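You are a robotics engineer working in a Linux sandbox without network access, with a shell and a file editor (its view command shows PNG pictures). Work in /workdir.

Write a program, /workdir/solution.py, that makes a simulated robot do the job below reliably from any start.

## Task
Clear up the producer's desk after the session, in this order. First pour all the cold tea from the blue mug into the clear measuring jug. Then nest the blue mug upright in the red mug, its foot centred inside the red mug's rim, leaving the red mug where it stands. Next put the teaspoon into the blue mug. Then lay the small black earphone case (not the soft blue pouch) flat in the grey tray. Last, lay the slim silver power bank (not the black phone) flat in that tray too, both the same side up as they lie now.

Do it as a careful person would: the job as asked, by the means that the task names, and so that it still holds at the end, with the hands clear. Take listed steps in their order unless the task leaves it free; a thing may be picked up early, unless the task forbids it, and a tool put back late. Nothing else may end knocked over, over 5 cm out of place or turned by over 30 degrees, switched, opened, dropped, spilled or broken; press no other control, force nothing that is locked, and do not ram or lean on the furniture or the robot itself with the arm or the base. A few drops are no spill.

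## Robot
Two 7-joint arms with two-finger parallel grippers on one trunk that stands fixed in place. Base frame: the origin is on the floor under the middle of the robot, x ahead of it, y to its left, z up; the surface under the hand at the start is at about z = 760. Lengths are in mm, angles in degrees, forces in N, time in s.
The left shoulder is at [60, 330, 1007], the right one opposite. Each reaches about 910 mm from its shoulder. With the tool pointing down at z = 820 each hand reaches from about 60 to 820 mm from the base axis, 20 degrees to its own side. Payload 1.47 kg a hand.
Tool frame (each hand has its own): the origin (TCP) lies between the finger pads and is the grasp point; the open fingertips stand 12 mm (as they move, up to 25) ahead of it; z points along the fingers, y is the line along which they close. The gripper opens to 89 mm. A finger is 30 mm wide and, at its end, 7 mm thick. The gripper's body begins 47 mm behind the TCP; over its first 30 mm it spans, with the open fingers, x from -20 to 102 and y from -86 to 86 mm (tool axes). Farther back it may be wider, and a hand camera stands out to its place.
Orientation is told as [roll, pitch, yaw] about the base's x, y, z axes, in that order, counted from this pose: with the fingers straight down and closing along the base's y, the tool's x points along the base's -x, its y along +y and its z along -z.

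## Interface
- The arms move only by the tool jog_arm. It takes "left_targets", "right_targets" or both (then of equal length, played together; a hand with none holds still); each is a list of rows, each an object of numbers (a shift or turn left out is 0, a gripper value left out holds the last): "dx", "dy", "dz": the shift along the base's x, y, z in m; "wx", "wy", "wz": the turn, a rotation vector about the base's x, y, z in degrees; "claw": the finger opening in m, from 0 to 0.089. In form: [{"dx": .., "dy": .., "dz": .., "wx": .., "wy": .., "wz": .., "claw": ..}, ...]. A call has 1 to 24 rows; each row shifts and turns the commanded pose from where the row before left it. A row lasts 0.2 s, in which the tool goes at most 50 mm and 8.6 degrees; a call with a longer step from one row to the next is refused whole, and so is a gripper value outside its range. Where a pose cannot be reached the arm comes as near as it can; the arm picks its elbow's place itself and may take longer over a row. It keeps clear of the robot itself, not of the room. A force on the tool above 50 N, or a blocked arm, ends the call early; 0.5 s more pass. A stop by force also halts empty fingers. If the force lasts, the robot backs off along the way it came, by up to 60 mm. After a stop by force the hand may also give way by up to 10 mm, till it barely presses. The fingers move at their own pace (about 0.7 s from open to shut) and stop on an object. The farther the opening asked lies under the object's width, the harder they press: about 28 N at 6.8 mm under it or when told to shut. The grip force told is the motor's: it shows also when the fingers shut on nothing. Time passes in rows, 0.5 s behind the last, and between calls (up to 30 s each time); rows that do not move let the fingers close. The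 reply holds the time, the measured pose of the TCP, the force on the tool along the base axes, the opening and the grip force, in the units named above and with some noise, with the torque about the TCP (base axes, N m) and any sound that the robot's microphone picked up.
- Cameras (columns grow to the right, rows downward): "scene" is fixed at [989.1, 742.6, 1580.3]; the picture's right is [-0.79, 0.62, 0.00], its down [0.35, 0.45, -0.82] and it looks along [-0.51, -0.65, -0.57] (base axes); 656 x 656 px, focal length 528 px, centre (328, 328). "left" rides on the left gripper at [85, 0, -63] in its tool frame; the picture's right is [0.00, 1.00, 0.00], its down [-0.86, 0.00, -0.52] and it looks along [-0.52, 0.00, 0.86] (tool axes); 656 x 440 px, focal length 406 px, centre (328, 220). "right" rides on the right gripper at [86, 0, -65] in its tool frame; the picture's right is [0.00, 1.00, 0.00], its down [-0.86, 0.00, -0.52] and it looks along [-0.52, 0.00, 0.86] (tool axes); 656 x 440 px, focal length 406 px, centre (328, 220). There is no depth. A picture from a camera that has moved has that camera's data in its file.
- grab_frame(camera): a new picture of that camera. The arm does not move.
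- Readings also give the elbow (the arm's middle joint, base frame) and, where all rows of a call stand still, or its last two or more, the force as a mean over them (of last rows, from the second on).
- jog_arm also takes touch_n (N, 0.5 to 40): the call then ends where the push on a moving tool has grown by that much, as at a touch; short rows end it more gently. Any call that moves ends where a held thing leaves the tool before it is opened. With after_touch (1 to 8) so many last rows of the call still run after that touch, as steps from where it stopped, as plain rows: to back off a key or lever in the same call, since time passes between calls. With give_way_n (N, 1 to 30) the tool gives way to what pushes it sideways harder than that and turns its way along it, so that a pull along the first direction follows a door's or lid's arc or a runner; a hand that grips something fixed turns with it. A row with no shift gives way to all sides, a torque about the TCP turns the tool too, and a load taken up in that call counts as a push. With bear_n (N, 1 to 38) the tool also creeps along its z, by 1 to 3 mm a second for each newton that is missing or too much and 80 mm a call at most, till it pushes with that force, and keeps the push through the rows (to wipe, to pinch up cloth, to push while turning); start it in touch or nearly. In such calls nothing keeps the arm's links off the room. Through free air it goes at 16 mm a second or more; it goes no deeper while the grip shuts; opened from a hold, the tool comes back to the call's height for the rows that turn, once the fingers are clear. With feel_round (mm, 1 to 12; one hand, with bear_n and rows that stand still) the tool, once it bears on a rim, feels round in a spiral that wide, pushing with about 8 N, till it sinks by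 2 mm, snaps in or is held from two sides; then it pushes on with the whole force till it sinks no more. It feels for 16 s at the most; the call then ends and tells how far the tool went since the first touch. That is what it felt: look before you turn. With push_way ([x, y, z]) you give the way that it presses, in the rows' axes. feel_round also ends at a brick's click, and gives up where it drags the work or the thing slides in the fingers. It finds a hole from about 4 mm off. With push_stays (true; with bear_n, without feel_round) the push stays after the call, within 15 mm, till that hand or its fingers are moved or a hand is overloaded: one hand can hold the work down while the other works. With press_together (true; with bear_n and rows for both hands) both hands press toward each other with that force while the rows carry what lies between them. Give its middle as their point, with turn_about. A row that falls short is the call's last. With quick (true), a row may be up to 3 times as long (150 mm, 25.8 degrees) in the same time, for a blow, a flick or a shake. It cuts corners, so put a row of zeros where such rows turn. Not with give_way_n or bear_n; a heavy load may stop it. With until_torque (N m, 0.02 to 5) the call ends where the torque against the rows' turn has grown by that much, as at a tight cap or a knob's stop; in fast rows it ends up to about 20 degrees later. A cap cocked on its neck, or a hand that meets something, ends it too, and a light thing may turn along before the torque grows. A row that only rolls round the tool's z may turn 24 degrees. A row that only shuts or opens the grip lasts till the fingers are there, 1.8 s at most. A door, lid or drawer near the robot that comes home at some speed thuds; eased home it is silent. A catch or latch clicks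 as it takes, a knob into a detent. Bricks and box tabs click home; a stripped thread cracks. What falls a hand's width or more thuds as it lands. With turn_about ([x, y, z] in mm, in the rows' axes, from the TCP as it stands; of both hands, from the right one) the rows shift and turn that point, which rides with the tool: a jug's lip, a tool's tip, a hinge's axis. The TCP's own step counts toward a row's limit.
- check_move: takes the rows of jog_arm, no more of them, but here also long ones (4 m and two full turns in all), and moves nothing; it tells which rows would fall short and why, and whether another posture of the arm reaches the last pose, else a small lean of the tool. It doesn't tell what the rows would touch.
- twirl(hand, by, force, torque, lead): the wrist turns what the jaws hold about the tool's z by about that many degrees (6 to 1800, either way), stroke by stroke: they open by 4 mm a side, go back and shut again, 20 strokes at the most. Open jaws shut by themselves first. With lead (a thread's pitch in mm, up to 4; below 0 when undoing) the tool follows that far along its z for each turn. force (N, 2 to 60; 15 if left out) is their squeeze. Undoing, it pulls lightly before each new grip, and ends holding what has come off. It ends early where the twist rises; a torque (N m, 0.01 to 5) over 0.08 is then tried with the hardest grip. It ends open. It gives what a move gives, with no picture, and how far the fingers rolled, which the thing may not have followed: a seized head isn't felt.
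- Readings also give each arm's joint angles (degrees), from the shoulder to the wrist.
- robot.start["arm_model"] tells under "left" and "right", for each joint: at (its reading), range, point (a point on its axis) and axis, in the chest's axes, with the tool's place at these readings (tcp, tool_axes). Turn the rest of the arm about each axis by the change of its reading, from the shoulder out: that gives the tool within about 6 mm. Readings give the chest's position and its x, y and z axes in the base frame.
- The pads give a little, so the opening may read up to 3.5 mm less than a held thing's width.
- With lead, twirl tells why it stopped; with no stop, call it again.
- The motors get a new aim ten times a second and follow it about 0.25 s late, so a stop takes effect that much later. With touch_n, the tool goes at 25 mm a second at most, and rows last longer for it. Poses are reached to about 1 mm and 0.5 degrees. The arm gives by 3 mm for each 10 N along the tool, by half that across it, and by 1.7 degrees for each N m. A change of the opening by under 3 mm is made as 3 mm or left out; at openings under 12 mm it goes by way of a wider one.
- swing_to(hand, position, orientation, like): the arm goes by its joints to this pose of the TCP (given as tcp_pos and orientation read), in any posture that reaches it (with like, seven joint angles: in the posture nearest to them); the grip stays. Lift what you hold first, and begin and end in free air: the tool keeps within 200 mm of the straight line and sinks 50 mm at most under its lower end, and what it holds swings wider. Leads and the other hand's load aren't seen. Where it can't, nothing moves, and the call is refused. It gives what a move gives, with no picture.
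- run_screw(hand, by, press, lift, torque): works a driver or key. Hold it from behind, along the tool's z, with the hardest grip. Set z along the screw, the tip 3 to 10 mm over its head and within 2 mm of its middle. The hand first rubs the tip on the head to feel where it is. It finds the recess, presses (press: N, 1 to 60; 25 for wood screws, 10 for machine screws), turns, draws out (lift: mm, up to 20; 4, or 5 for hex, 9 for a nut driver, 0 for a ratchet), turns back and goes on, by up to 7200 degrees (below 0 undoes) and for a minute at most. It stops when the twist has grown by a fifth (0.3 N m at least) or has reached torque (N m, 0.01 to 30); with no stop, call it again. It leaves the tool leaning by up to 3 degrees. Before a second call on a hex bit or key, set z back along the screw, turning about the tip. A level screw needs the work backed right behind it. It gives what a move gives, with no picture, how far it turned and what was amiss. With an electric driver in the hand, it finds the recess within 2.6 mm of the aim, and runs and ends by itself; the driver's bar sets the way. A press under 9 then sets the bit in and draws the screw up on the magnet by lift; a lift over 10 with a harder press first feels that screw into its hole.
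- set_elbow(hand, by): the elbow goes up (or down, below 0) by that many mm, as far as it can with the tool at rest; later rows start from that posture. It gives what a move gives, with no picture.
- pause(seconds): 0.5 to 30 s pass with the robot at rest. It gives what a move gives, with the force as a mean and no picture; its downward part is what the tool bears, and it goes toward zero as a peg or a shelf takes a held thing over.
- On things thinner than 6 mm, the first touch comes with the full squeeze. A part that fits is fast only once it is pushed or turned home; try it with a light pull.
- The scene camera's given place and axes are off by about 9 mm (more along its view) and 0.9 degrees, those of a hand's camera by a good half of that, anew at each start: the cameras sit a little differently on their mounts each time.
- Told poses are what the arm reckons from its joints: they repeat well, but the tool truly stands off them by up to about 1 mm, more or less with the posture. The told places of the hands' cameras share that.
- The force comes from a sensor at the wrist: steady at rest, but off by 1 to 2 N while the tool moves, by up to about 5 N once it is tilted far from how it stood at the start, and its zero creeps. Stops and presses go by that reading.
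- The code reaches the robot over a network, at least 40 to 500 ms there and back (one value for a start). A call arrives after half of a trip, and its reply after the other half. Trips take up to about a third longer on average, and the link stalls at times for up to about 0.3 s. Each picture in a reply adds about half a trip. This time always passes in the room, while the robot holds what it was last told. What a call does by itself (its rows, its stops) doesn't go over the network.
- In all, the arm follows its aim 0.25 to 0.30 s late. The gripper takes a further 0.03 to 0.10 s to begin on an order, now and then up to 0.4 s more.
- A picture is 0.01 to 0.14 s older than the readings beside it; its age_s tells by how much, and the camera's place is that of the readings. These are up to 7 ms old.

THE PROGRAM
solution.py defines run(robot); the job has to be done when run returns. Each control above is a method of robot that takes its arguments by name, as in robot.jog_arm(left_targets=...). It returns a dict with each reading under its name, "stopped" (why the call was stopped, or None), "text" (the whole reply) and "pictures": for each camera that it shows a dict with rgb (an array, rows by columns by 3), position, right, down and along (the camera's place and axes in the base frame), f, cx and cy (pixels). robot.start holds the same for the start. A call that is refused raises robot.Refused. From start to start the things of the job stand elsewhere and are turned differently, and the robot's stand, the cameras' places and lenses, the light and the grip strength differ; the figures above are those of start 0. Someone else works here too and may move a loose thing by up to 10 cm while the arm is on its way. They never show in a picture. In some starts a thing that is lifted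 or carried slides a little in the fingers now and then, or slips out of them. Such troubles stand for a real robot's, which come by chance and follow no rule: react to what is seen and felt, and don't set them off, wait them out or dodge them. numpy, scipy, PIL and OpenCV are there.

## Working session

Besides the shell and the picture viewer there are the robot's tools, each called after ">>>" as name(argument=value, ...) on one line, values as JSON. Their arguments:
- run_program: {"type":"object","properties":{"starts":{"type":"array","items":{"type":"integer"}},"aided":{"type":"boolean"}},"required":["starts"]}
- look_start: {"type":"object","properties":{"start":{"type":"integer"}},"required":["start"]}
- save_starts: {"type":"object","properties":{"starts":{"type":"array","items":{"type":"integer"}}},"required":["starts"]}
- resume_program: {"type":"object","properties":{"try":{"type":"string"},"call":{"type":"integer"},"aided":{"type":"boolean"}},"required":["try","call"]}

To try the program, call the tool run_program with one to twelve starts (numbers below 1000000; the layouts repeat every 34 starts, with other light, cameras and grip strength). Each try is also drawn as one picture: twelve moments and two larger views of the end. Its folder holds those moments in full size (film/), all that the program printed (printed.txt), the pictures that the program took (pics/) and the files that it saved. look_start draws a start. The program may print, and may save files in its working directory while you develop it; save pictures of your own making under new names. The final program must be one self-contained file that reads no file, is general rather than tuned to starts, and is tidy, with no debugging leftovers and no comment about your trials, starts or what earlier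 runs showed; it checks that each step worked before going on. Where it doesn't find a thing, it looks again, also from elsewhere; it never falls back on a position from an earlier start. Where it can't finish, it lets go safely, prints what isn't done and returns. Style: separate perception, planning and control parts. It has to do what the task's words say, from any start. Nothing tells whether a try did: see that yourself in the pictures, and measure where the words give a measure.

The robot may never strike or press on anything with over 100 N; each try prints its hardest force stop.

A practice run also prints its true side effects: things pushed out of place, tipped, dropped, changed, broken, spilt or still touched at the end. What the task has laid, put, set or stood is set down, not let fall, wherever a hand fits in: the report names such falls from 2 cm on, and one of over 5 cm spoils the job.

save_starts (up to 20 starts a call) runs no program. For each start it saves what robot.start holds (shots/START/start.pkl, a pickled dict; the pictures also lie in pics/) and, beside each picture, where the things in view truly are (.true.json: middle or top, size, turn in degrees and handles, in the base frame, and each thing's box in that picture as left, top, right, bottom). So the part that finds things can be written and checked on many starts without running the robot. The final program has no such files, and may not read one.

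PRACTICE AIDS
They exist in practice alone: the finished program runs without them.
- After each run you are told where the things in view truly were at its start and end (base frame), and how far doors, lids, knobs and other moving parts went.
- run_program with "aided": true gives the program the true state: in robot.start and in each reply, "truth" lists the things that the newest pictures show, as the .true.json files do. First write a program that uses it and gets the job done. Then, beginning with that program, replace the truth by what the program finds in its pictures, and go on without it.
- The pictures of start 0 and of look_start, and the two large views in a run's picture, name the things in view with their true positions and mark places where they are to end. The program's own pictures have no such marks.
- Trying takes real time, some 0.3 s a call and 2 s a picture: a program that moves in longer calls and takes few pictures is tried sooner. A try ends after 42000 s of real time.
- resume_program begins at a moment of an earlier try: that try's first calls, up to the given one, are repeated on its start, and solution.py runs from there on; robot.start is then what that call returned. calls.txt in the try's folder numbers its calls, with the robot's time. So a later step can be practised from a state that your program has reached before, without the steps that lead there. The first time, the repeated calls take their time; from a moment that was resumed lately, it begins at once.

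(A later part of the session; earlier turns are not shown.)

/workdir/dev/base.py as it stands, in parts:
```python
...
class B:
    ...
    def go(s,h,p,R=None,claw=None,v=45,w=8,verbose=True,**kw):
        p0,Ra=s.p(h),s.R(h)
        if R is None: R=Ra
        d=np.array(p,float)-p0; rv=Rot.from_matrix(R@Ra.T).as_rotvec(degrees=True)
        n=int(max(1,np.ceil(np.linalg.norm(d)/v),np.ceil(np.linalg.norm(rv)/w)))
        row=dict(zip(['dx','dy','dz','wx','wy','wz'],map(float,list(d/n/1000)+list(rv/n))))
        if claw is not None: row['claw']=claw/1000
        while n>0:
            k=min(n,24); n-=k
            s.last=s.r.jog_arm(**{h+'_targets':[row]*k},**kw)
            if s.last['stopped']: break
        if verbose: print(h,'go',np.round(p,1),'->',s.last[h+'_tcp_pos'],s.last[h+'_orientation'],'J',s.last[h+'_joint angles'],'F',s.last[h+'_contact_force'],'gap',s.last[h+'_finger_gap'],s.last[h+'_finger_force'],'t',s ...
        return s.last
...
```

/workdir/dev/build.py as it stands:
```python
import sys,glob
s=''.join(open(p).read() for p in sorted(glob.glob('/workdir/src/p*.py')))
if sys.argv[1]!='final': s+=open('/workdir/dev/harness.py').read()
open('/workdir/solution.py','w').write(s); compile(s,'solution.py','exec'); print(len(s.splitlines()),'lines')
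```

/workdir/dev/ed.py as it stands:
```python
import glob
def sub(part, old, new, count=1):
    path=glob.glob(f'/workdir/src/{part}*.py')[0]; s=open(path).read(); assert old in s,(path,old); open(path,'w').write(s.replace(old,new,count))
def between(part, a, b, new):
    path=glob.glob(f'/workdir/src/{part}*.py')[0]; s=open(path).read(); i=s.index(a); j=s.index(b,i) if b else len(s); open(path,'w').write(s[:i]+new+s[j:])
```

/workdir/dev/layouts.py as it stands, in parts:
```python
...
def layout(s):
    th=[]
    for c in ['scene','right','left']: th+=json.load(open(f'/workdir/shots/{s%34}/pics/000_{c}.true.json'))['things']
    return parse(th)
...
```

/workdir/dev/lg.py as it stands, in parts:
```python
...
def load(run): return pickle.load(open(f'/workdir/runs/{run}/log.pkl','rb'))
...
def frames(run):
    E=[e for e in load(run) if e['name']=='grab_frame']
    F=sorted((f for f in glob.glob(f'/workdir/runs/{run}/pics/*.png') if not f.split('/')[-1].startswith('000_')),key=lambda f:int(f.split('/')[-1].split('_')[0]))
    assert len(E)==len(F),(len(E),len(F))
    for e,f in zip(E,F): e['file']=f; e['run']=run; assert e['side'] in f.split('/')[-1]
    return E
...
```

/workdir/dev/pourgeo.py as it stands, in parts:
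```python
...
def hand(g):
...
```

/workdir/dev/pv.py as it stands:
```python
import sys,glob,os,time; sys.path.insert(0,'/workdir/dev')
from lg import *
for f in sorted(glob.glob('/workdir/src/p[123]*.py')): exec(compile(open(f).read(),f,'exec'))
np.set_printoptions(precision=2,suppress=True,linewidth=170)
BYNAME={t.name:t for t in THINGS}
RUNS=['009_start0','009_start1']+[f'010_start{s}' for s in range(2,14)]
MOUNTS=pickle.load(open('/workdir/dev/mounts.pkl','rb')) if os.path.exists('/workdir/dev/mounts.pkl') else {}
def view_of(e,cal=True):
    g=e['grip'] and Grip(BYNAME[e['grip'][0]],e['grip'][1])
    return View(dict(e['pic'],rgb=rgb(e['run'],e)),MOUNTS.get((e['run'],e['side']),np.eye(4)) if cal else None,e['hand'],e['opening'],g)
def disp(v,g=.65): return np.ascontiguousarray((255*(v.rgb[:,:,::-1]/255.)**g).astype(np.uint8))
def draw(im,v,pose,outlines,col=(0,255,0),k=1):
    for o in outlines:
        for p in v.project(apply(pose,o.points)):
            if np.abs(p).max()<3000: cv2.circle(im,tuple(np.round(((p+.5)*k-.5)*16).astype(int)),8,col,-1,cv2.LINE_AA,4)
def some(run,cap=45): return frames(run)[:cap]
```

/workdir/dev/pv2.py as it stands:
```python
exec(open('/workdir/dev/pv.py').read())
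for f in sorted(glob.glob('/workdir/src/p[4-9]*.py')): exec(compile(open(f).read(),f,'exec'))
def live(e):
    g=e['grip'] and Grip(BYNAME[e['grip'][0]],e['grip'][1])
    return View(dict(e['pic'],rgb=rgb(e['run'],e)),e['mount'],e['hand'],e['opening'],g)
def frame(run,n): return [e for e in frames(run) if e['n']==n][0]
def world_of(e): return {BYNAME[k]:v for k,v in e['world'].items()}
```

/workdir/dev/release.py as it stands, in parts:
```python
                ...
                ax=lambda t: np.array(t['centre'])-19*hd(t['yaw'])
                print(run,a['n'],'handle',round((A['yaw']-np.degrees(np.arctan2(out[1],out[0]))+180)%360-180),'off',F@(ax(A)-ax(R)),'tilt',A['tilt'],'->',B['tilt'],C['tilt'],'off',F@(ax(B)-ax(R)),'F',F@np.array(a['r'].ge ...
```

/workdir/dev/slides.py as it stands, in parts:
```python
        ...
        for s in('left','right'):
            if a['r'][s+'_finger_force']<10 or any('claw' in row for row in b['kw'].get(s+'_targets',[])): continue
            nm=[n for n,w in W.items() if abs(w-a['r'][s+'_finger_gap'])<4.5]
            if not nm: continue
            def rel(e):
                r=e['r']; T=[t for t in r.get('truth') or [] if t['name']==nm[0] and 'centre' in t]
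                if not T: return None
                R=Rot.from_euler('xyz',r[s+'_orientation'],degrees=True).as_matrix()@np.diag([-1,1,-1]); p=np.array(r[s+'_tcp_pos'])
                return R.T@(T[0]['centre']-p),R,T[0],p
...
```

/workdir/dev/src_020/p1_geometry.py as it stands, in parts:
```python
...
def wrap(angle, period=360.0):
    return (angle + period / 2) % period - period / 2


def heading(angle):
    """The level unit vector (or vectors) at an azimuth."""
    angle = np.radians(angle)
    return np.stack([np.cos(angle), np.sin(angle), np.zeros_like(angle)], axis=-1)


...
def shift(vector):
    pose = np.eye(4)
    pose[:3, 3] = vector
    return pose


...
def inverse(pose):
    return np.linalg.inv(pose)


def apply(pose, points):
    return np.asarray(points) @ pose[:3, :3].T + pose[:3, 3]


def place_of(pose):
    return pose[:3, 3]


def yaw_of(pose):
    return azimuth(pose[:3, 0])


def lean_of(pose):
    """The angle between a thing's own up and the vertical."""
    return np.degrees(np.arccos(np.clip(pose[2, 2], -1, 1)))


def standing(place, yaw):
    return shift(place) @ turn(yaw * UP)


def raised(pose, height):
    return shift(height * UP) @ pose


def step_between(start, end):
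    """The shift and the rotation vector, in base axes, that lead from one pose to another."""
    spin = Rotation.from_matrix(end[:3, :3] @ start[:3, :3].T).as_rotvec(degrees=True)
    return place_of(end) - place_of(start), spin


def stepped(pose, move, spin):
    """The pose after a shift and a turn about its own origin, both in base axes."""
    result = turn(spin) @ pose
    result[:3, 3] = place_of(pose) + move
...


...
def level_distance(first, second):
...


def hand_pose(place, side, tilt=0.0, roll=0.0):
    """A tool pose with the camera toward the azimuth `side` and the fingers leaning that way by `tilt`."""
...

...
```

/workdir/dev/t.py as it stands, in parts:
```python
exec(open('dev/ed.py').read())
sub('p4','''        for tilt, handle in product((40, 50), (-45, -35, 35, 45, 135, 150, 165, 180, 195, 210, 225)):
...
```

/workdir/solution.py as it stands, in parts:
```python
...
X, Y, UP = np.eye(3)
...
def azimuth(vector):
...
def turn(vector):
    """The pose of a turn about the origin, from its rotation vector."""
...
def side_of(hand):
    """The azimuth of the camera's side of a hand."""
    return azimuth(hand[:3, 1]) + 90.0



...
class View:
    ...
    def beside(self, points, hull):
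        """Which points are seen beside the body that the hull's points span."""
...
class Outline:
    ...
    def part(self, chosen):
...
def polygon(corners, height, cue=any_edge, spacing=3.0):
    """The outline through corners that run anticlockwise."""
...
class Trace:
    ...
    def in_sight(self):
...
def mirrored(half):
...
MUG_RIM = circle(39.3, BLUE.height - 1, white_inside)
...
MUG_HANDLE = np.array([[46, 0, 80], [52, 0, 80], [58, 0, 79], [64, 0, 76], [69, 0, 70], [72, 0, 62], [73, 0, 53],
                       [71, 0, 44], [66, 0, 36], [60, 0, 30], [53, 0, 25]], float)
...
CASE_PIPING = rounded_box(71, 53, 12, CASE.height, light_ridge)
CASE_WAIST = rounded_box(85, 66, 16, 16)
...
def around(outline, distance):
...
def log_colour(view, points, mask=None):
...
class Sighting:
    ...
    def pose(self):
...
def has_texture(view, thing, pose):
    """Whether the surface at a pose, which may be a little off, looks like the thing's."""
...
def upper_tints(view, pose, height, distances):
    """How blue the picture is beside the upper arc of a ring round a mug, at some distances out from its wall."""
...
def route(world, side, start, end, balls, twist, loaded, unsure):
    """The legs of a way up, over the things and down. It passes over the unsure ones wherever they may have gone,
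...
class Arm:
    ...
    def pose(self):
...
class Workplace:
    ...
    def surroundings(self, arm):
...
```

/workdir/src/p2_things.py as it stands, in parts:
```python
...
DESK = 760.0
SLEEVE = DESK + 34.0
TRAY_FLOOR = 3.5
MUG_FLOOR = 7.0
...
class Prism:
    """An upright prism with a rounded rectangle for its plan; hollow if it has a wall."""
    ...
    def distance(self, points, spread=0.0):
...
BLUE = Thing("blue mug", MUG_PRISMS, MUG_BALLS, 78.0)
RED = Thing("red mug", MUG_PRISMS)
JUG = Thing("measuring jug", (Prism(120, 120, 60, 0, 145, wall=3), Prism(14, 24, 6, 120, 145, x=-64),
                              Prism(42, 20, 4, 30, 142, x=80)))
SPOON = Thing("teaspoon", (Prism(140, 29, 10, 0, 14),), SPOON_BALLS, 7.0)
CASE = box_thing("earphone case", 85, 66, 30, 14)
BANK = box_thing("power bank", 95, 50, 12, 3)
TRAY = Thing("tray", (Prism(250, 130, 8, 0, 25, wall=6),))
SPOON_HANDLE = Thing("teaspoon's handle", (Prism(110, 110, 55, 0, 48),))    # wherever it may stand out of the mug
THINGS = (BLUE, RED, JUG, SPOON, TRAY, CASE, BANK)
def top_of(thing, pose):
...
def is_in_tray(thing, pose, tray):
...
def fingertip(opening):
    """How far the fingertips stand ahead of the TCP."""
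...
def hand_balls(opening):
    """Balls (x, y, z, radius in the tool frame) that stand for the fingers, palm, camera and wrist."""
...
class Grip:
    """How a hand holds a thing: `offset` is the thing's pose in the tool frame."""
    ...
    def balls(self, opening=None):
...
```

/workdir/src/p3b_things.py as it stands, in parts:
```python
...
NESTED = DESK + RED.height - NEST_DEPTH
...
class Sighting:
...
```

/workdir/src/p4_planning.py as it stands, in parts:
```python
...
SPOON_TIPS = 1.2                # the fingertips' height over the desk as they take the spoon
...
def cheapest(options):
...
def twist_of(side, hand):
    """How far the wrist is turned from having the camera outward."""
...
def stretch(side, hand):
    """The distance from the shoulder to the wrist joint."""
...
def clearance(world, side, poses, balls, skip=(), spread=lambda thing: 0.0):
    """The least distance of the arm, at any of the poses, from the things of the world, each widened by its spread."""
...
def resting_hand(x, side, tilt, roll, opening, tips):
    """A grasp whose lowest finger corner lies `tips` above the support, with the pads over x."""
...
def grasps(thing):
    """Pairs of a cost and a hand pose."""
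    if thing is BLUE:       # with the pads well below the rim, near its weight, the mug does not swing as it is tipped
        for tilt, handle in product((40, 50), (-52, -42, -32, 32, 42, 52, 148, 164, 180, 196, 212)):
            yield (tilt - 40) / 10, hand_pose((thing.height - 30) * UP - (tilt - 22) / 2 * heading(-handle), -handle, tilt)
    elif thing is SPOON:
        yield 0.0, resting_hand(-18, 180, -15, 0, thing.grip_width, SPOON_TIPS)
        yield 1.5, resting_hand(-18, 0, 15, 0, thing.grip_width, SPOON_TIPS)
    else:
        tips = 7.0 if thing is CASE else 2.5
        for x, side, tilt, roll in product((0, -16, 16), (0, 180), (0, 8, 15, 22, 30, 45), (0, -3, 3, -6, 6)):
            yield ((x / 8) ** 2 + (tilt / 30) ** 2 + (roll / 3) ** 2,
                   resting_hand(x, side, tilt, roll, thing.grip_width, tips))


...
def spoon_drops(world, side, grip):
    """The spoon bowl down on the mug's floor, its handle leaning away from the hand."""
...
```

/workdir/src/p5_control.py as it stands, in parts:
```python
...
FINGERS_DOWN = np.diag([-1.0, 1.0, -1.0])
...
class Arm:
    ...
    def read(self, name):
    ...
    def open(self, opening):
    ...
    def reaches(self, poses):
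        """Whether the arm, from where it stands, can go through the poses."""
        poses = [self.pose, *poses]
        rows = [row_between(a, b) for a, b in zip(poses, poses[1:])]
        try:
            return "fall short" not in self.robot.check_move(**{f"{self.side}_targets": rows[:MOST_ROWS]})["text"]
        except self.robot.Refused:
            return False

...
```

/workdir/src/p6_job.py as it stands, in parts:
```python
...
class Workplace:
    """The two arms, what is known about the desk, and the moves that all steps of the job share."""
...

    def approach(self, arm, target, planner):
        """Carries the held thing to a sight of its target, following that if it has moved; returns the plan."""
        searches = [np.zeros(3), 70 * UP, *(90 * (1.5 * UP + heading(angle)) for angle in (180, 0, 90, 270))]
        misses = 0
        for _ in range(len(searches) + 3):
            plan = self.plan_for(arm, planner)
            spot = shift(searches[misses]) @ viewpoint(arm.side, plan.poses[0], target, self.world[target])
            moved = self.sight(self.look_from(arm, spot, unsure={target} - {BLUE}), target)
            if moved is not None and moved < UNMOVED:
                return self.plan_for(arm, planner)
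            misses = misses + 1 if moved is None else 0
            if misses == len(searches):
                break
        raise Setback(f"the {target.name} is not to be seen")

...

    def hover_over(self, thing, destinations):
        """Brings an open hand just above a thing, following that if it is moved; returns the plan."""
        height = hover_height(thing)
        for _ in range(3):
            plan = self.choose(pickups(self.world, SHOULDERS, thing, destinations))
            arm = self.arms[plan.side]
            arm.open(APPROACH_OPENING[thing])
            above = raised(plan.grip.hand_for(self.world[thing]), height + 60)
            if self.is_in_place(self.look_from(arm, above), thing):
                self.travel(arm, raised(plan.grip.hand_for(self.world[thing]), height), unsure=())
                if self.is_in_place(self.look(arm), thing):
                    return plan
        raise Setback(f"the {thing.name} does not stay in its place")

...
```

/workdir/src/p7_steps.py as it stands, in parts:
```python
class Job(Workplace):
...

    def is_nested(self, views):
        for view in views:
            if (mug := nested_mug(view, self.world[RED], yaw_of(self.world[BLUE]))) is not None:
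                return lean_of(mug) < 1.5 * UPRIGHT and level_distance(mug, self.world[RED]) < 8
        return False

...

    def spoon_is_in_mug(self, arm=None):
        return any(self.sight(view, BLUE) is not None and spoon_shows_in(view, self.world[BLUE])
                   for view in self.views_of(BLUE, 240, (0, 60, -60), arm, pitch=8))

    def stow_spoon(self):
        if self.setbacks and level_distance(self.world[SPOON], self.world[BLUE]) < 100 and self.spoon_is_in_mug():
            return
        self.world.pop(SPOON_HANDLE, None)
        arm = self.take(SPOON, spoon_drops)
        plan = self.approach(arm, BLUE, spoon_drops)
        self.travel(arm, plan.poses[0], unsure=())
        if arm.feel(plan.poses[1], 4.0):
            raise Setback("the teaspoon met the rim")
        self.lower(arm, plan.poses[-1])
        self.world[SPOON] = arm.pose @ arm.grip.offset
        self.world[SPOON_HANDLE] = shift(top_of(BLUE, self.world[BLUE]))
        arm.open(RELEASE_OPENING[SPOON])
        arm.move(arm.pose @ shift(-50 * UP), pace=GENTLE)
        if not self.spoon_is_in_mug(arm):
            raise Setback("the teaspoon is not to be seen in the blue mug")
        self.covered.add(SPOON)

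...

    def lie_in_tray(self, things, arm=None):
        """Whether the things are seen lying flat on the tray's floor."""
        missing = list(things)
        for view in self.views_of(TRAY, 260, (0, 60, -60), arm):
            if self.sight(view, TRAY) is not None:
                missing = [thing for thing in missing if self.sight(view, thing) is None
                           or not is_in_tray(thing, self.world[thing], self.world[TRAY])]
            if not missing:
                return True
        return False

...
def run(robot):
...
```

```bash
cd /workdir; export OMP_NUM_THREADS=1; cat > dev/mock.py <<'E'
"""kinematic mock: control flow + clearance along executed rows"""
import sys,time,glob,traceback; sys.path.insert(0,'dev')
for f in sorted(glob.glob('src/p*.py')): exec(compile(open(f).read(),f,'exec'))
from layouts import layout
def world_of(s):
    o=layout(s); W={}
    for k,t,z,d in(('blue',BLUE,DESK,0),('red',RED,DESK,0),('jug',JUG,DESK,0),('spoon',SPOON,DESK,0),('case',CASE,SLEEVE,90),('bank',BANK,DESK,90),('tray',TRAY,DESK,0)):
        W[t]=standing([*o[k][:2],z],np.degrees(o[k][2])+d)
    return W
def cloud_of(t):
    return np.vstack([np.column_stack([np.c_[np.linspace(p.x-p.length/2,p.x+p.length/2,9),np.full(9,y*p.width/2*.8)],np.zeros(9)]) for p in t.prisms for y in(-1,0,1)])
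def plan_gap(W,t,pose):
    c=apply(pose,cloud_of(t))
    return min(Prism(p.length,p.width,p.corner,-999,999,p.x).distance(apply(inverse(W[o]),c)).min() for o in W if o is not t for p in o.prisms)
class Mock:
    class Refused(Exception): pass
    def __init__(s,W,rng,moves):
        s.W,s.rng=W,rng; s.P={'left':hand_pose([307,90,1250],180),'right':hand_pose([342,-189,1258],180)}; s.gap={'left':89.,'right':89.}; s.held={}; s.n=0; s.tea=True
        s.near={}; s.moves=moves; s.start=s.reply(); s.far=0
    def reply(s,stopped=None,text=''):
        r=dict(stopped=stopped,text=text,pictures={'left':None,'right':None}); s.n+=1
        for h,p in s.P.items():
            r.update({h+'_tcp_pos':place_of(p).copy(),h+'_orientation':Rotation.from_matrix(p[:3,:3]@FINGERS_DOWN).as_euler('xyz',degrees=True),h+'_finger_gap':s.gap[h],h+'_finger_force':28*(h in s.held),
                      h+'_mean force':[0,0,0],h+'_joint angles':[0,0,0,0,0,0,(1 if h=='left' else -1)*getattr(s,'tw',{}).get(h,twist_of(h,p))]})
        return r
    def pause(s,**k): return s.reply()
    def set_elbow(s,**k): return s.reply()
    def grab_frame(s,**k): return s.reply()
    def swing_to(s,hand,position,orientation,like):
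        p=shift(position); p[:3,:3]=Rotation.from_euler('xyz',orientation,degrees=True).as_matrix()@FINGERS_DOWN; s.P[hand]=p; s.tw={**getattr(s,'tw',{}),hand:twist_of(hand,p)}; return s.reply()
    @staticmethod
    def step(p,row): return stepped(p,1000*np.array([row.get(k,0) for k in('dx','dy','dz')]),np.array([row.get(k,0.) for k in('wx','wy','wz')]))
    def check_move(s,**k):
        (key,rows),=k.items(); h=key[:-8]; p=s.P[h]
        for row in rows:
            p=s.step(p,row)
            if stretch(h,p)>648: return s.reply(text='fall short')
        return s.reply()
    def depth(s,h,p):
        if h not in s.held: return DESK-apply(p,[[a,b*7/2,fingertip(7)] for a in(-15,15) for b in(-1,1)])[:,2].min()
        t,off=s.held[h]; q=p@off
        if t is BLUE: d=level_distance(q,s.W[RED]); return (DESK if d>60 else NESTED if d<2 else DESK+95)-q[2,3]
        if t is SPOON: return (s.W[BLUE][2,3]+MUG_FLOOR if level_distance(q,s.W[BLUE])<40 else DESK)-apply(q,[[70,0,8],[-70,0,0]])[:,2].min()
        return (DESK+TRAY_FLOOR if is_in_tray(t,standing([*place_of(q)[:2],DESK],yaw_of(q)),s.W[TRAY]) else s.W0[t][2,3])-q[2,3]
    def jog_arm(s,touch_n=None,**k):
        (key,rows),=k.items(); h=key[:-8]; assert 0<len(rows)<=24
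        who=[x.name for x in traceback.extract_stack() if x.name in('locate','take','approach','pour','nest','seat','hover_over','lie_in_tray','spoon_is_in_mug','is_nested','recover','park','stow','stow_spoon','prepare','let_go','lower')]
        for row in rows:
            p=s.step(s.P[h],row); m,w=step_between(s.P[h],p); assert np.linalg.norm(m)<=50.01 and np.linalg.norm(w)<8.6
            if 'claw' in row:
                s.gap[h]=1000*row['claw']
                if h in s.held:
                    t,_=s.held.pop(h)
                    if t is SPOON and s.W[t][2,3]>850: s.W[SPOON_HANDLE]=shift(top_of(BLUE,s.W[BLUE])); s.W.pop(SPOON); s.hide=s.n+2
                else:
                    for t in(BLUE,SPOON,CASE,BANK):
                        if t in s.W and s.gap[h]<t.grip_width and level_distance(p,s.W[t])<40 and p[2,3]<s.W[t][2,3]+t.height+20: s.held[h]=(t,inverse(p)@s.W[t]); s.gap[h]=t.grip_width
            if touch_n and s.depth(h,p)>0:
                s.P[h]=raised(p,s.depth(h,p)); s.carry(h); return s.reply('touch')
            if stretch(h,p)>648: s.far=max(s.far,stretch(h,p))
            s.tw[h]+=wrap(twist_of(h,p)-s.tw[h]); s.maxtw=max(getattr(s,'maxtw',0),abs(s.tw[h]))
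            s.P[h]=p; s.carry(h)
            if not touch_n and 'claw' not in row and who[-1:] not in(['let_go'],['seat'],['take'],['lower'],['stow_spoon']) or who[-1:]==['take']:
                b=Grip(*s.held[h]).balls() if h in s.held else hand_balls(s.gap[h])
                for t in s.W:
                    if h in s.held and t is s.held[h][0] or t is SPOON_HANDLE and s.n<s.hide+1: continue
                    g=clearance({t:s.W[t]},h,[p],b); key=(who[-1],t.name)
                    if g<7: s.near[key]=min(round(g),s.near.get(key,99))
        if who[-1:]==['hover_over'] and s.P[h][2,3]>s.W0[BANK][2,3]+100:
            for t in list(s.moves):
                if t in s.W and level_distance(s.P[h],s.W[t])<90:
                    s.moves.remove(t)
                    for _ in range(200):
                        q=shift(s.rng.uniform(30,100)*heading(s.rng.uniform(0,360)))@s.W[t]
                        if plan_gap(s.W,t,q)>8 and 300<q[0,3]<760 and (t is not CASE or level_distance(q,s.W[t])<50): s.W[t]=q; break
        return s.reply()
    def carry(s,h):
        if h in s.held:
            t,off=s.held[h]; s.W[t]=s.P[h]@off
            if t is BLUE and lean_of(s.W[t])>100: s.tea=False
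@dataclass
class View: picture:object; mount:object; hand:object; opening:object; grip:object
def find(view,t,before): return Sighting(1.,M.W[t].copy(),M.W[t][2,3]) if t in M.W else None
held_mug=lambda v:v.hand@v.grip.offset
nested_mug=lambda v,r,y:M.W[BLUE]
spoon_shows_in=lambda v,m:SPOON not in M.W
has_tea=lambda v,p:M.tea
calibrated_mount=lambda v:np.eye(4)
import io,contextlib
for k in range(int(sys.argv[1]),int(sys.argv[2])):
    rng=np.random.default_rng(k); W=world_of(k%34); M=Mock(W,rng,[] if k<34 else [BLUE,SPOON,CASE,BANK]); M.W0=dict(W); t0=time.time(); o=io.StringIO()
    with contextlib.redirect_stdout(o): run(M)
    txt=[l[:45] for l in o.getvalue().splitlines() if 'cleared' not in l]
    if txt or M.near or M.far or len(sys.argv)>3: print(k,'calls',M.n,'%.0fs'%(time.time()-t0),'far',round(M.far),'tw',round(M.maxtw),M.near,txt[:2],txt[-1:] if len(txt)>2 else '',flush=True)
E
(python dev/mock.py 0 17 v > dev/o0.txt 2>&1 &) ; python dev/mock.py 17 34 v > dev/o1.txt 2>&1; sleep 20; cat dev/o0.txt dev/o1.txt
```

```text
0 calls 237 5s far 0 tw 117 {('take', 'blue mug'): 5, ('take', 'teaspoon'): 1, ('take', 'earphone case'): 7} [] 
1 calls 235 6s far 0 tw 117 {('take', 'blue mug'): 5, ('take', 'teaspoon'): 1, ('take', 'earphone case'): 7} [] 
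2 calls 234 5s far 0 tw 118 {('take', 'blue mug'): 5, ('take', 'teaspoon'): 1, ('take', 'earphone case'): 7} [] 
3 calls 230 5s far 0 tw 117 {('take', 'blue mug'): 5, ('take', 'teaspoon'): 1, ('take', 'earphone case'): 7} [] 
4 calls 236 5s far 0 tw 102 {('take', 'blue mug'): 5, ('take', 'teaspoon'): 1} [] 
5 calls 243 6s far 0 tw 117 {('take', 'blue mug'): 5, ('take', 'teaspoon'): 2} [] 
6 calls 238 5s far 0 tw 102 {('take', 'blue mug'): 5, ('take', 'teaspoon'): 1} [] 
7 calls 236 5s far 0 tw 102 {('take', 'blue mug'): 5, ('take', 'teaspoon'): 1, ('take', 'earphone case'): 7} [] 
8 calls 231 5s far 0 tw 118 {('take', 'blue mug'): 5, ('take', 'teaspoon'): 1, ('take', 'earphone case'): 7} [] 
9 calls 236 5s far 0 tw 102 {('take', 'blue mug'): 5, ('take', 'teaspoon'): 1, ('take', 'earphone case'): 7} [] 
10 calls 231 5s far 0 tw 117 {('take', 'blue mug'): 5, ('take', 'teaspoon'): 1, ('take', 'earphone case'): 7} [] 
11 calls 234 5s far 0 tw 102 {('take', 'blue mug'): 5, ('take', 'teaspoon'): 1} [] 
12 calls 240 5s far 0 tw 117 {('take', 'blue mug'): 5, ('take', 'teaspoon'): 2} [] 
13 calls 233 5s far 0 tw 117 {('take', 'blue mug'): 5, ('take', 'teaspoon'): 1, ('take', 'earphone case'): 7} [] 
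14 calls 241 5s far 0 tw 118 {('take', 'blue mug'): 5, ('take', 'teaspoon'): 2, ('take', 'earphone case'): 7} [] 
15 calls 232 5s far 0 tw 117 {('take', 'blue mug'): 5, ('take', 'teaspoon'): 1, ('take', 'earphone case'): 7} [] 
16 calls 231 5s far 0 tw 118 {('take', 'blue mug'): 5, ('take', 'teaspoon'): 1} [] 
17 calls 240 5s far 0 tw 127 {('take', 'blue mug'): 5, ('take', 'teaspoon'): 1} [] 
18 calls 234 5s far 0 tw 146 {('take', 'blue mug'): 5, ('take', 'teaspoon'): 1} [] 
19 calls 230 5s far 0 tw 117 {('take', 'blue mug'): 5, ('take', 'teaspoon'): 1, ('take', 'earphone case'): 7} [] 
20 calls 234 5s far 0 tw 117 {('take', 'blue mug'): 5, ('take', 'teaspoon'): 1, ('take', 'earphone case'): 7, ('take', "teaspoon's handle"): 1} [] 
21 calls 230 5s far 0 tw 117 {('take', 'blue mug'): 5, ('take', 'teaspoon'): 1, ('take', 'earphone case'): 7} [] 
22 calls 236 5s far 0 tw 103 {('take', 'blue mug'): 5, ('take', 'teaspoon'): 2, ('take', 'earphone case'): 7} [] 
23 calls 234 5s far 0 tw 118 {('take', 'blue mug'): 5, ('take', 'teaspoon'): 1, ('take', 'earphone case'): 7} [] 
24 calls 234 5s far 0 tw 119 {('take', 'blue mug'): 5, ('take', 'teaspoon'): 1, ('take', 'earphone case'): 7} [] 
25 calls 245 6s far 0 tw 114 {('take', 'blue mug'): 5, ('take', 'teaspoon'): 1} [] 
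26 calls 236 5s far 0 tw 103 {('take', 'blue mug'): 5, ('take', 'teaspoon'): 1} [] 
27 calls 236 5s far 0 tw 102 {('take', 'blue mug'): 5, ('take', 'teaspoon'): 1} [] 
28 calls 242 5s far 0 tw 118 {('take', 'blue mug'): 5, ('take', 'teaspoon'): 1} [] 
29 calls 243 6s far 0 tw 111 {('take', 'blue mug'): 4, ('take', 'teaspoon'): 1, ('take', 'earphone case'): 7, ('hover_over', 'blue mug'): 4, ('hover_over', "teaspoon's handle"): 6, ('take', 'red mug'): 4} [] 
30 calls 238 5s far 0 tw 118 {('take', 'blue mug'): 5, ('take', 'teaspoon'): 1} [] 
31 calls 232 5s far 0 tw 117 {('take', 'blue mug'): 5, ('take', 'teaspoon'): 1, ('take', 'earphone case'): 7, ('take', 'tray'): 6} [] 
32 calls 237 5s far 0 tw 148 {('take', 'blue mug'): 5, ('take', 'teaspoon'): 1, ('take', 'earphone case'): 7} [] 
33 calls 233 5s far 0 tw 168 {('take', 'blue mug'): 5, ('take', 'teaspoon'): 1, ('take', 'earphone case'): 7} [] 
```

```bash
cd /workdir; export OMP_NUM_THREADS=1; python - <<'E'
s=open('dev/mock.py').read()
s=s.replace("                    g=clearance(","                    if who[-1]=='take' and h not in s.held and level_distance(p,s.W[t])<45 and t is not SPOON_HANDLE: continue\n                    g=clearance(")
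s=s.replace("import io,contextlib","""if len(sys.argv)>3:
    _c=Workplace.choose
    def choose(self,options,arm=None):
        o=_c(self,options,arm); p=o.poses[1]; side=o.side or arm.side
        if o.grip: print('>',o.grip.thing.name[-6:],side[0],'c%.1f tilt%.0f tw%.0f d%.0f'%(o.cost,np.degrees(np.arccos(-p[2,2])),twist_of(side,p),stretch(side,p)),np.round(place_of(self.world[o.grip.thing])[:2]),round(yaw_of(self.world[o.grip.thing])),'mug',np.round(place_of(self.world[BLUE])[:2]),round(yaw_of(self.world[BLUE])),file=sys.stderr)
        return o
    Workplace.choose=choose
import io,contextlib""")
open('dev/mock.py','w').write(s)
E
(python dev/mock.py 34 102 > dev/o0.txt 2>&1 &) ; python dev/mock.py 29 30 v; python dev/mock.py 20 21 v; python dev/mock.py 102 168 > dev/o1.txt 2>&1; sleep 20; cat dev/o0.txt dev/o1.txt | cut -c1-260
```

```text
29 calls 243 6s far 0 tw 111 {('hover_over', 'blue mug'): 4, ('hover_over', "teaspoon's handle"): 6, ('take', 'blue mug'): 4, ('take', 'red mug'): 4} [] 
20 calls 234 5s far 0 tw 117 {('take', "teaspoon's handle"): 1} [] 
36 calls 258 6s far 0 tw 118 {('take', 'teaspoon'): 1} [] 
38 calls 259 6s far 0 tw 102 {('take', 'tray'): 7} [] 
40 calls 176 3s far 0 tw 102 {} ['Setback: no way is in reach', 'Setback: no way is in reach'] ['Not done: putting the teaspoon into the blue ']
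58 calls 264 7s far 0 tw 154 {('take', 'tray'): 1} [] 
60 calls 262 7s far 0 tw 119 {('take', 'red mug'): 5} [] 
63 calls 262 7s far 0 tw 102 {('hover_over', 'blue mug'): 1, ('hover_over', 'red mug'): 2, ('take', 'blue mug'): 1, ('take', 'red mug'): 1} [] 
65 calls 248 7s far 0 tw 117 {('hover_over', 'blue mug'): 5, ('hover_over', 'red mug'): 7, ('take', 'blue mug'): 5, ('take', 'red mug'): 5} [] 
72 calls 260 7s far 0 tw 102 {('take', 'tray'): 5} [] 
89 calls 175 4s far 0 tw 117 {} ['Setback: no way is in reach', 'Setback: no way is in reach'] ['Not done: putting the teaspoon into the blue ']
99 calls 255 6s far 0 tw 117 {('hover_over', 'blue mug'): 5, ('hover_over', 'red mug'): 5, ('take', 'blue mug'): 5, ('take', 'red mug'): 5, ('take', 'tray'): 2} [] 
110 calls 173 4s far 0 tw 118 {} ['Setback: no way is in reach', 'Setback: no way is in reach'] ['Not done: putting the teaspoon into the blue ']
112 calls 255 7s far 0 tw 117 {} ['Setback: no way is in reach', 'Setback: no way is in reach'] ['Not done: laying the power bank in the tray; ']
123 calls 171 4s far 0 tw 117 {} ['Setback: no way is in reach', 'Setback: no way is in reach'] ['Not done: putting the teaspoon into the blue ']
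130 calls 265 7s far 0 tw 118 {('take', "teaspoon's handle"): 5} [] 
132 calls 261 6s far 0 tw 118 {('take', 'tray'): 1} [] 
143 calls 313 9s far 0 tw 102 {} ['Setback: no way is in reach', 'Setback: no way is in reach'] ['Not done: laying the power bank in the tray; ']> ue mug r c1.4 tilt40 tw47 d246 [ 465. -405.] -160 mug [ 465. -405.] -160
> aspoon l c8.0 tilt15 tw-96 d475 [ 333. -155.] 21 mug [580. -99.] -172
> e case l c3.0 tilt15 tw-111 d238 [324. 404.] 86 mug [580. -99.] -172
> r bank l c23.1 tilt16 tw-8 d611 [691. -75.] 141 mug [580. -99.] -172
> ue mug r c1.1 tilt40 tw-56 d370 [ 574. -400.] 101 mug [ 574. -400.] 101
> aspoon r c8.1 tilt15 tw104 d263 [ 414. -355.] -76 mug [ 677. -271.] 169
> e case l c2.1 tilt0 tw-66 d309 [439. 314.] 112 mug [ 677. -271.] 169
> r bank r c22.9 tilt6 tw48 d631 [ 777. -154.] 61 mug [ 677. -271.] 169
```

```bash
cd /workdir; export OMP_NUM_THREADS=1; grep -H "TRUTH moved" runs/*/printed.txt | cut -c6-150 | sed 's/printed.txt:  TRUTH moved//' | head -50; for k in 40 89 110 123 112 143; do python dev/mock.py $k $((k+1)) v 2>&1 | grep '^>' | tail -1; done; cat >> dev/mock.py <<'E'
    if txt and len(sys.argv)>3: print({t.name[-6:]:(*np.round(place_of(p)[:2]).astype(int).tolist(),round(yaw_of(p))) for t,p in M.W.items()}); import pickle; pickle.dump({t.name:p for t,p in M.W.items()},open(f'dev/w{k}.pkl','wb'))
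E
for k in 40 89 110 123 112 143; do python dev/mock.py $k $((k+1)) v 2>&1 | grep '^{' ; done
```

```text
010_start10/ teaspoon [ 643. -152.  912.] -> [ 639. -154.  910.] yaw -176 -180 tilt 65 call 145 jog_arm
010_start8/ measuring jug [ 580. -320.  760.] -> [ 614. -305.  778.] yaw 176 166 tilt 25 call 96 jog_arm
010_start8/ measuring jug [ 614. -304.  778.] -> [ 632. -295.  780.] yaw 166 147 tilt 36 call 99 jog_arm
010_start8/ red mug [ 726. -287.  760.] -> [ 753. -283.  760.] yaw -79 -88 tilt 0 call 99 jog_arm
010_start8/ measuring jug [ 632. -295.  780.] -> [ 622. -288.  780.] yaw 148 139 tilt 44 call 101 jog_arm
010_start8/ measuring jug [ 622. -293.  780.] -> [ 622. -289.  780.] yaw 141 136 tilt 44 call 107 jog_arm
010_start8/ blue mug [ 726. -286.  855.] -> [ 719. -287.  855.] yaw -32 -32 tilt 0 call 153 jog_arm
010_start9/ earphone case [396. 414. 794.] -> [405. 443. 794.] yaw -82 -83 tilt 0 call 132 jog_arm
012_start14/ teaspoon [375. -85. 760.] -> [ 382. -150.  760.] tilt 13 call 113 jog_arm
012_start14/ teaspoon [ 382. -150.  760.] -> [ 383. -155.  760.] tilt 5 call 114 pause
012_start21/ measuring jug [ 649. -558.  760.] -> [ 647. -554.  760.] tilt 0 call 78 jog_arm
012_start21/ measuring jug [ 647. -554.  760.] -> [ 660. -537.  766.] tilt 16 call 123 jog_arm
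012_start21/ measuring jug [ 660. -537.  766.] -> [ 644. -560.  760.] tilt 0 call 124 jog_arm
012_start21/ measuring jug [ 644. -560.  760.] -> [ 643. -563.  760.] tilt 0 call 126 jog_arm
012_start21/ measuring jug [ 643. -563.  760.] -> [ 641. -568.  760.] tilt 0 call 127 jog_arm
012_start22/ earphone case [351. 393. 794.] -> [354. 392. 794.] tilt 0 call 161 jog_arm
020_start27/ earphone case [382. 464. 794.] -> [347. 456. 794.] tilt 0 call 174 jog_arm
020_start29/ blue mug [ 579. -100.  851.] -> [559. -94. 859.] tilt 38 call 355 jog_arm
020_start32/ teaspoon [ 586. -232.  760.] -> [ 525. -228.  760.] tilt 153 call 196 jog_arm
020_start32/ teaspoon [ 525. -228.  760.] -> [ 506. -228.  760.] tilt 176 call 197 pause
020_start33/ teaspoon [ 458. -219.  760.] -> [ 448. -293.  760.] tilt 1 call 127 jog_arm
020_start33/ teaspoon [ 448. -293.  760.] -> [ 447. -296.  760.] tilt 5 call 128 pause
> aspoon r c7.7 tilt15 tw0 d371 [ 382. -183.] -155 mug [591. -96.] -18
> aspoon r c7.7 tilt15 tw-15 d401 [ 446. -301.] 168 mug [ 651. -339.] -53
> aspoon r c7.7 tilt15 tw48 d308 [ 378. -305.] -124 mug [ 726. -287.] -38
> aspoon r c7.7 tilt15 tw-15 d401 [ 446. -301.] 168 mug [ 651. -339.] -53
> r bank r c6.9 tilt15 tw-34 d533 [645. -32.] -6 mug [ 634. -153.] -35
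> r bank l c2.6 tilt30 tw-78 d581 [680.  63.] -100 mug [708. -70.] -126
{'ue mug': (591, -96, -18), 'ed mug': (591, -96, 168), 'ng jug': (573, -377, -78), 'aspoon': (471, -148, -155), 'e case': (387, 454, -62), 'r bank': (571, 62, -149), 'tray': (430, 80, -90)}
{'ue mug': (651, -339, -53), 'ed mug': (651, -339, -52), 'ng jug': (648, -559, 70), 'aspoon': (527, -291, 168), 'e case': (312, 354, -107), 'r bank': (625, -93, -139), 'tray': (430, -70, -90)}
{'ue mug': (726, -287, -38), 'ed mug': (726, -287, -79), 'ng jug': (581, -320, 176), 'aspoon': (411, -338, -124), 'e case': (353, 419, -4), 'r bank': (737, -95, -160), 'tray': (480, -20, -90)}
{'ue mug': (651, -339, -53), 'ed mug': (651, -339, -52), 'ng jug': (648, -559, 70), 'aspoon': (513, -357, 168), 'e case': (312, 354, -107), 'r bank': (625, -93, -139), 'tray': (430, -70, -90)}
{'ue mug': (634, -153, -35), 'ed mug': (634, -153, 139), 'ng jug': (678, -379, 138), 'e case': (430, -80, 90), 'r bank': (661, -72, -6), 'tray': (430, -20, -90), 'handle': (634, -153, 0)}
{'ue mug': (708, -70, -126), 'ed mug': (708, -70, -58), 'ng jug': (676, -346, -113), 'e case': (530, 20, -90), 'r bank': (634, 92, -100), 'tray': (530, 80, -90), 'handle': (708, -70, 0)}
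```

```bash
cd /workdir; export OMP_NUM_THREADS=1; python - <<'E'
exec(open('dev/ed.py').read())
sub('p4','''        yield 0.0, resting_hand(-18, 180, -15, 0, thing.grip_width, SPOON_TIPS)
        yield 1.5, resting_hand(-18, 0, 15, 0, thing.grip_width, SPOON_TIPS)
''','''        for side, lean, roll in product((180, 0), (15, 0, -12), (0, -9, 9)):      # leaning toward the bowl
            yield (1.5 * (side == 0) + 0.6 * (15 - lean) + abs(roll),
                   resting_hand(-18, side, -lean if side else lean, roll, thing.grip_width, SPOON_TIPS))
''')
E
for k in 40 89 110 123; do python dev/mock.py $k $((k+1)) v 2>&1 | grep -E '^[0-9]|aspoon [lr]' | tail -2 | cut -c1-200; done
cat > dev/t1.py <<'E'
exec(open('/workdir/dev/pv2.py').read())
runs=[d.split('/')[-2] for d in sorted(glob.glob('/workdir/runs/*/log.pkl'))]; runs=[r for r in runs if r[:3] in('015','020')][int(sys.argv[1])::2]
n=0
for run in runs:
  for e in frames(run):
    if e['grip'] and e['grip'][0]=='blue mug' and 'blue mug' in e['true']:
        v=live(e); p=held_mug(v); T,tl=e['true']['blue mug']; n+=1
        d=None if p is None else (apply(p,[19,0,47.3])-apply(T,[19,0,47.3])).round(1)
        depth=None if p is None else top_of(BLUE,p)[2]-v.hand[2,3]
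        if p is None or abs(lean_of(p)-tl)>2 and e['stack'][-1]=='seat' or np.linalg.norm(d)>5 or depth<20: print(run[4:],e['n'],e['stack'][-1],'true',tl,'est',None if p is None else round(lean_of(p),1),d,depth and round(depth))
print(n)
E
(python dev/t1.py 0 > dev/o0.txt 2>&1 &); python dev/t1.py 1 > dev/o1.txt 2>&1; sleep 30; cat dev/o0.txt dev/o1.txt | cut -c1-100 | awk '!/start29/ || NR%5==0'
```

```text
> aspoon r c7.7 tilt15 tw0 d371 [ 382. -183.] -155 mug [591. -96.] -18
40 calls 176 5s far 0 tw 102 {} ['Setback: no way is in reach', 'Setback: no way is in reach'] ['Not done: putting the teaspoon into the blue ']
> aspoon r c7.7 tilt15 tw-15 d401 [ 446. -301.] 168 mug [ 651. -339.] -53
89 calls 175 5s far 0 tw 117 {} ['Setback: no way is in reach', 'Setback: no way is in reach'] ['Not done: putting the teaspoon into the blue ']
> aspoon r c27.6 tilt17 tw56 d301 [ 411. -338.] -124 mug [ 726. -287.] -38
110 calls 254 7s far 0 tw 118 {('hover_over', 'measuring jug'): 4, ('take', 'measuring jug'): 4} [] 
> aspoon r c7.7 tilt15 tw-15 d401 [ 446. -301.] 168 mug [ 651. -339.] -53
123 calls 177 5s far 0 tw 117 {} ['Setback: no way is in reach', 'Setback: no way is in reach'] ['Not done: putting the teaspoon into the blue ']
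start28 71 approach true 4 est 0.2 [-1.6  2.5 -0.7] -5
start28 76 pour true 4 est 0.4 [-1.3  2.8 -0.8] -5
start28 84 pour true 36 est 38.1 [-0.8  4.  -0.5] -7
start28 87 recover true 36 est 27.9 [-8.6  9.4 -1.6] -7
50
start31 97 nest true 0 est 1.2 [ 4.3  0.1 -1.2] 17
start31 121 seat true 1 est 0.4 [ 4.6 -0.3 -1.1] 18
62
```

```bash
cd /workdir; export OMP_NUM_THREADS=1; cat > dev/t1.py <<'E'
import glob,pickle
for f in sorted(glob.glob('src/p[124]*.py')): exec(open(f).read())
for k in (40,89,123):
    W={t:p for t in THINGS for n,p in pickle.load(open(f'dev/w{k}.pkl','rb')).items() if n==t.name}
    rest={t:p for t,p in W.items() if t is not SPOON}; out=[]
    for (c,l),key in zip(grasps(SPOON),product((180, 0), (15, 0, -12), (0, -9, 9))):
        h=W[SPOON]@l; g=clearance(rest,'right',[h,raised(h,56)],hand_balls(34)); d=cheapest(spoon_drops(rest,'right',Grip(SPOON,inverse(l))))
        if key[2]==0 or g>0: out.append((key,round(g),round(d[0].cost,1) if d else None))
    print(k,out)
E
python dev/t1.py
```

```text
40 [((180, 15, 0), -22, np.float64(7.7)), ((180, 0, 0), -13, None), ((180, -12, 0), -14, None), ((0, 15, 0), -22, np.float64(8.8)), ((0, 0, 0), 28, None), ((0, 0, -9), 31, None), ((0, 0, 9), 29, None), ((0, -12, 0), 38, None), ((0, -12, -9), 39, None), ((0, -12, 9), 38, None)]
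89 [((180, 15, 0), -17, np.float64(7.7)), ((180, 0, 0), -21, None), ((180, -12, 0), -10, None), ((0, 15, 0), -17, np.float64(8.8)), ((0, 0, 0), 32, None), ((0, 0, -9), 30, None), ((0, 0, 9), 40, None), ((0, -12, 0), 61, None), ((0, -12, -9), 61, None), ((0, -12, 9), 56, None)]
123 [((180, 15, 0), -22, np.float64(7.7)), ((180, 0, 0), -14, None), ((180, -12, 0), 1, None), ((180, -12, 9), 11, None), ((0, 15, 0), -6, np.float64(8.8)), ((0, 15, -9), 15, np.float64(10.7)), ((0, 0, 0), 38, None), ((0, 0, -9), 51, None), ((0, 0, 9), 30, None), ((0, -12, 0), 64, None), ((0, -12, -9), 64, None), ((0, -12, 9), 63, None)]
```

```bash
cd /workdir; export OMP_NUM_THREADS=1; python - <<'E'
exec(open('dev/ed.py').read())
between('p4','        for side, lean, roll in product((180, 0), (15','    else:','''        for side, (x, lean), roll in product((180, 0), ((-18, 15), (-42, 0)), (0, -9, 9)):     # leaning toward the bowl
            yield (1.5 * (side == 0) + (15 - lean) + abs(roll),
                   resting_hand(x, side, -lean if side else lean, roll, thing.grip_width, SPOON_TIPS))
''')
E
for k in 40 89 110 123; do python dev/mock.py $k $((k+1)) v 2>&1 | grep -E '^[0-9]|aspoon [lr]' | tail -2 | cut -c1-200; done; awk 'length>120 {print FILENAME": "FNR": "$0}' src/*.py
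```

```text
> aspoon l c30.7 tilt0 tw-109 d568 [ 471. -148.] -155 mug [591. -96.] -18
40 calls 303 8s far 0 tw 109 {('take', 'blue mug'): 4, ('recover', 'blue mug'): 5, ('recover', 'teaspoon'): 5} ['Setback: the fingers missed the teaspoon', 'Setback: the fingers missed the teaspoon'] 
> aspoon r c31.6 tilt9 tw164 d446 [ 527. -291.] 168 mug [ 651. -339.] -53
89 calls 300 7s far 0 tw 164 {('recover', 'teaspoon'): 4} ['Setback: the fingers missed the teaspoon', 'Setback: the fingers missed the teaspoon'] ['Not done: putting the teaspoon into the blue ']
> aspoon r c27.6 tilt17 tw56 d301 [ 411. -338.] -124 mug [ 726. -287.] -38
110 calls 254 6s far 0 tw 118 {('hover_over', 'measuring jug'): 4, ('take', 'measuring jug'): 4} [] 
> aspoon r c38.9 tilt9 tw172 d428 [ 513. -357.] 168 mug [ 651. -339.] -53
123 calls 310 6s far 0 tw 172 {('take', 'blue mug'): 6, ('recover', 'teaspoon'): 4} ['Setback: the fingers missed the teaspoon', 'Setback: the fingers missed the teaspoon'] ['Not done: putting the tea
src/p3a_views.py: 180:         peaks = (self.strength >= np.roll(self.strength, 1, axis=1)) & (self.strength > np.roll(self.strength, -1, axis=1))
src/p3b_things.py: 18: JUG_RIM = polygon(mirrored([*59 * heading(np.arange(0, 126, 5))[:, :2], (-55, 27.5), (-68, 11), (-71.5, 0)]), JUG.height)
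src/p3b_things.py: 20: SPOON_EDGE = polygon(mirrored([(70, 0), (68, 6), (62, 11.5), (55, 14), (47, 14.5), (38, 13), (30, 9), (24, 3), (15, 2.2),
src/p3b_things.py: 27: SPOON_BOWL = np.array([[46, 0, 8]]) + np.vstack([heading(np.arange(0, 360, 15)) * [22 * k, 13 * k, 0] for k in (0.5, 0.9)])
src/p3b_things.py: 53:     handles = np.array([apply(pose @ turn(yaw * UP), MUG_HANDLE + side * Y) for yaw in yaws for side in (-13, -2, 2, 13)])
src/p3b_things.py: 141:         return CASE_PIPING, CASE_WAIST.part(view.beside(apply(pose, CASE_WAIST.points), apply(pose, around(CASE_PIPING, 1))))
src/p3b_things.py: 170:     if len(depths) == 0 or not log_colour(view, apply(pose, around(MUG_RIM, -2.5)))[0] > np.log(np.percentile(depths, 20) + 8) + 0.6:
src/p3b_things.py: 193:         if (margins.min() > 0 and in_sight[0] > looks.in_sight * (0.7 if expected else 1.0) and firmness > looks.firmness
src/p3b_things.py: 227:     spots = np.array([apply(pose, around(ring.part(rows < np.percentile(rows, 25)), distance)) for distance in distances])
src/p3b_things.py: 239:             wall = min(upper_tints(view, guess, height, (-1, -3, -5) if height < 10 else (0,)) for height in (5, 50, 85))
src/p4_planning.py: 238:             yield (tilt - 40) / 10, hand_pose((thing.height - 30) * UP - (tilt - 22) / 2 * heading(-handle), -handle, tilt)
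src/p6_job.py: 48:         for leg in route(self.surroundings(arm), arm.side, arm.pose, pose, arm.balls, arm.twist, bool(arm.grip), unsure):
```

```bash
cd /workdir; export OMP_NUM_THREADS=1; sed -i 's/level_distance(p,s.W\[t\])<40 and/level_distance(p,s.W[t])<50 and/; s/level_distance(p,s.W\[t\])<45 and/level_distance(p,s.W[t])<52 and/' dev/mock.py; python - <<'E'
exec(open('dev/ed.py').read())
sub('p3a','''        peaks = (self.strength >= np.roll(self.strength, 1, axis=1)) & (self.strength > np.roll(self.strength, -1, axis=1))
''','''        before, after = (np.roll(self.strength, step, axis=1) for step in (1, -1))
        peaks = (self.strength >= before) & (self.strength > after)
''')
sub('p3b','''JUG_RIM = polygon(mirrored([*59 * heading(np.arange(0, 126, 5))[:, :2], (-55, 27.5), (-68, 11), (-71.5, 0)]), JUG.height)''',
'''JUG_SPOUT = [(-55, 27.5), (-68, 11), (-71.5, 0)]
JUG_RIM = polygon(mirrored([*59 * heading(np.arange(0, 126, 5))[:, :2], *JUG_SPOUT]), JUG.height)''')
sub('p3b','''(30, 9), (24, 3), (15, 2.2),
                               (-20, 3.2),''','''(30, 9), (24, 3),
                               (15, 2.2), (-20, 3.2),''')
sub('p3b','''SPOON_BOWL = np.array([[46, 0, 8]]) + np.vstack([heading(np.arange(0, 360, 15)) * [22 * k, 13 * k, 0] for k in (0.5, 0.9)])''',
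'''SPOON_BOWL = np.vstack([share * heading(np.arange(0, 360, 15)) * [22, 13, 0] + [46, 0, 8] for share in (0.5, 0.9)])''')
sub('p3b','''    handles = np.array([apply(pose @ turn(yaw * UP), MUG_HANDLE + side * Y) for yaw in yaws for side in (-13, -2, 2, 13)])''',
'''    handles = np.array([apply(pose @ turn(yaw * UP), MUG_HANDLE + side * Y)
                        for yaw, side in product(yaws, (-13, -2, 2, 13))])''')
sub('p3b','''        return CASE_PIPING, CASE_WAIST.part(view.beside(apply(pose, CASE_WAIST.points), apply(pose, around(CASE_PIPING, 1))))''',
'''        shown = view.beside(apply(pose, CASE_WAIST.points), apply(pose, around(CASE_PIPING, 1)))
        return CASE_PIPING, CASE_WAIST.part(shown)''')
sub('p3b','''    if len(depths) == 0 or not log_colour(view, apply(pose, around(MUG_RIM, -2.5)))[0] > np.log(np.percentile(depths, 20) + 8) + 0.6:''',
'''    rim = log_colour(view, apply(pose, around(MUG_RIM, -2.5)))[0]
    if len(depths) == 0 or not rim > np.log(np.percentile(depths, 20) + 8) + 0.6:''')
sub('p3b','''        if (margins.min() > 0 and in_sight[0] > looks.in_sight * (0.7 if expected else 1.0) and firmness > looks.firmness
                and abs(pose[2, 3] - seed[2, 3]) < 35 and has_texture(view, thing, pose)''',
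'''        if (margins.min() > 0 and in_sight[0] > looks.in_sight * (0.7 if expected else 1.0)
                and firmness > looks.firmness and abs(pose[2, 3] - seed[2, 3]) < 35 and has_texture(view, thing, pose)''')
sub('p3b','''    spots = np.array([apply(pose, around(ring.part(rows < np.percentile(rows, 25)), distance)) for distance in distances])''',
'''    arc = ring.part(rows < np.percentile(rows, 25))
    spots = np.array([apply(pose, around(arc, distance)) for distance in distances])''')
sub('p3b','''            wall = min(upper_tints(view, guess, height, (-1, -3, -5) if height < 10 else (0,)) for height in (5, 50, 85))''',
'''            wall = min(upper_tints(view, guess, *band) for band in ((5, (-1, -3, -5)), (50, (0,)), (85, (0,))))''')
sub('p4','''            yield (tilt - 40) / 10, hand_pose((thing.height - 30) * UP - (tilt - 22) / 2 * heading(-handle), -handle, tilt)''',
'''            place = (thing.height - 30) * UP - (tilt - 22) / 2 * heading(-handle)
            yield (tilt - 40) / 10, hand_pose(place, -handle, tilt)''')
sub('p6','''        for leg in route(self.surroundings(arm), arm.side, arm.pose, pose, arm.balls, arm.twist, bool(arm.grip), unsure):''',
'''        things = self.surroundings(arm)
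        for leg in route(things, arm.side, arm.pose, pose, arm.balls, arm.twist, bool(arm.grip), unsure):''')
sub('p1','''    return azimuth(hand[:3, 1]) + 90.0

''','''    return azimuth(hand[:3, 1]) + 90.0
''')
E
awk 'length>120 {print FILENAME": "FNR}' src/*.py; for k in 40 89 123; do python dev/mock.py $k $((k+1)) v 2>&1 | grep -E '^[0-9]' | cut -c1-200; done; python dev/build.py dev; sed -n 108,122p solution.py
```

```text
40 calls 267 7s far 0 tw 150 {('take', 'blue mug'): 4} [] 
89 calls 263 7s far 0 tw 164 {} [] 
123 calls 270 8s far 0 tw 172 {('take', 'blue mug'): 6} [] 
1939 lines
    """A tool pose with the camera toward the azimuth `side` and the fingers leaning that way by `tilt`."""
    return standing(place, side) @ turn(-tilt * Y) @ turn((180.0 + roll) * X)


def side_of(hand):
    """The azimuth of the camera's side of a hand."""
    return azimuth(hand[:3, 1]) + 90.0


# ======================================================================================
# The things and the hand
# ======================================================================================

DESK = 760.0
SLEEVE = DESK + 34.0
```

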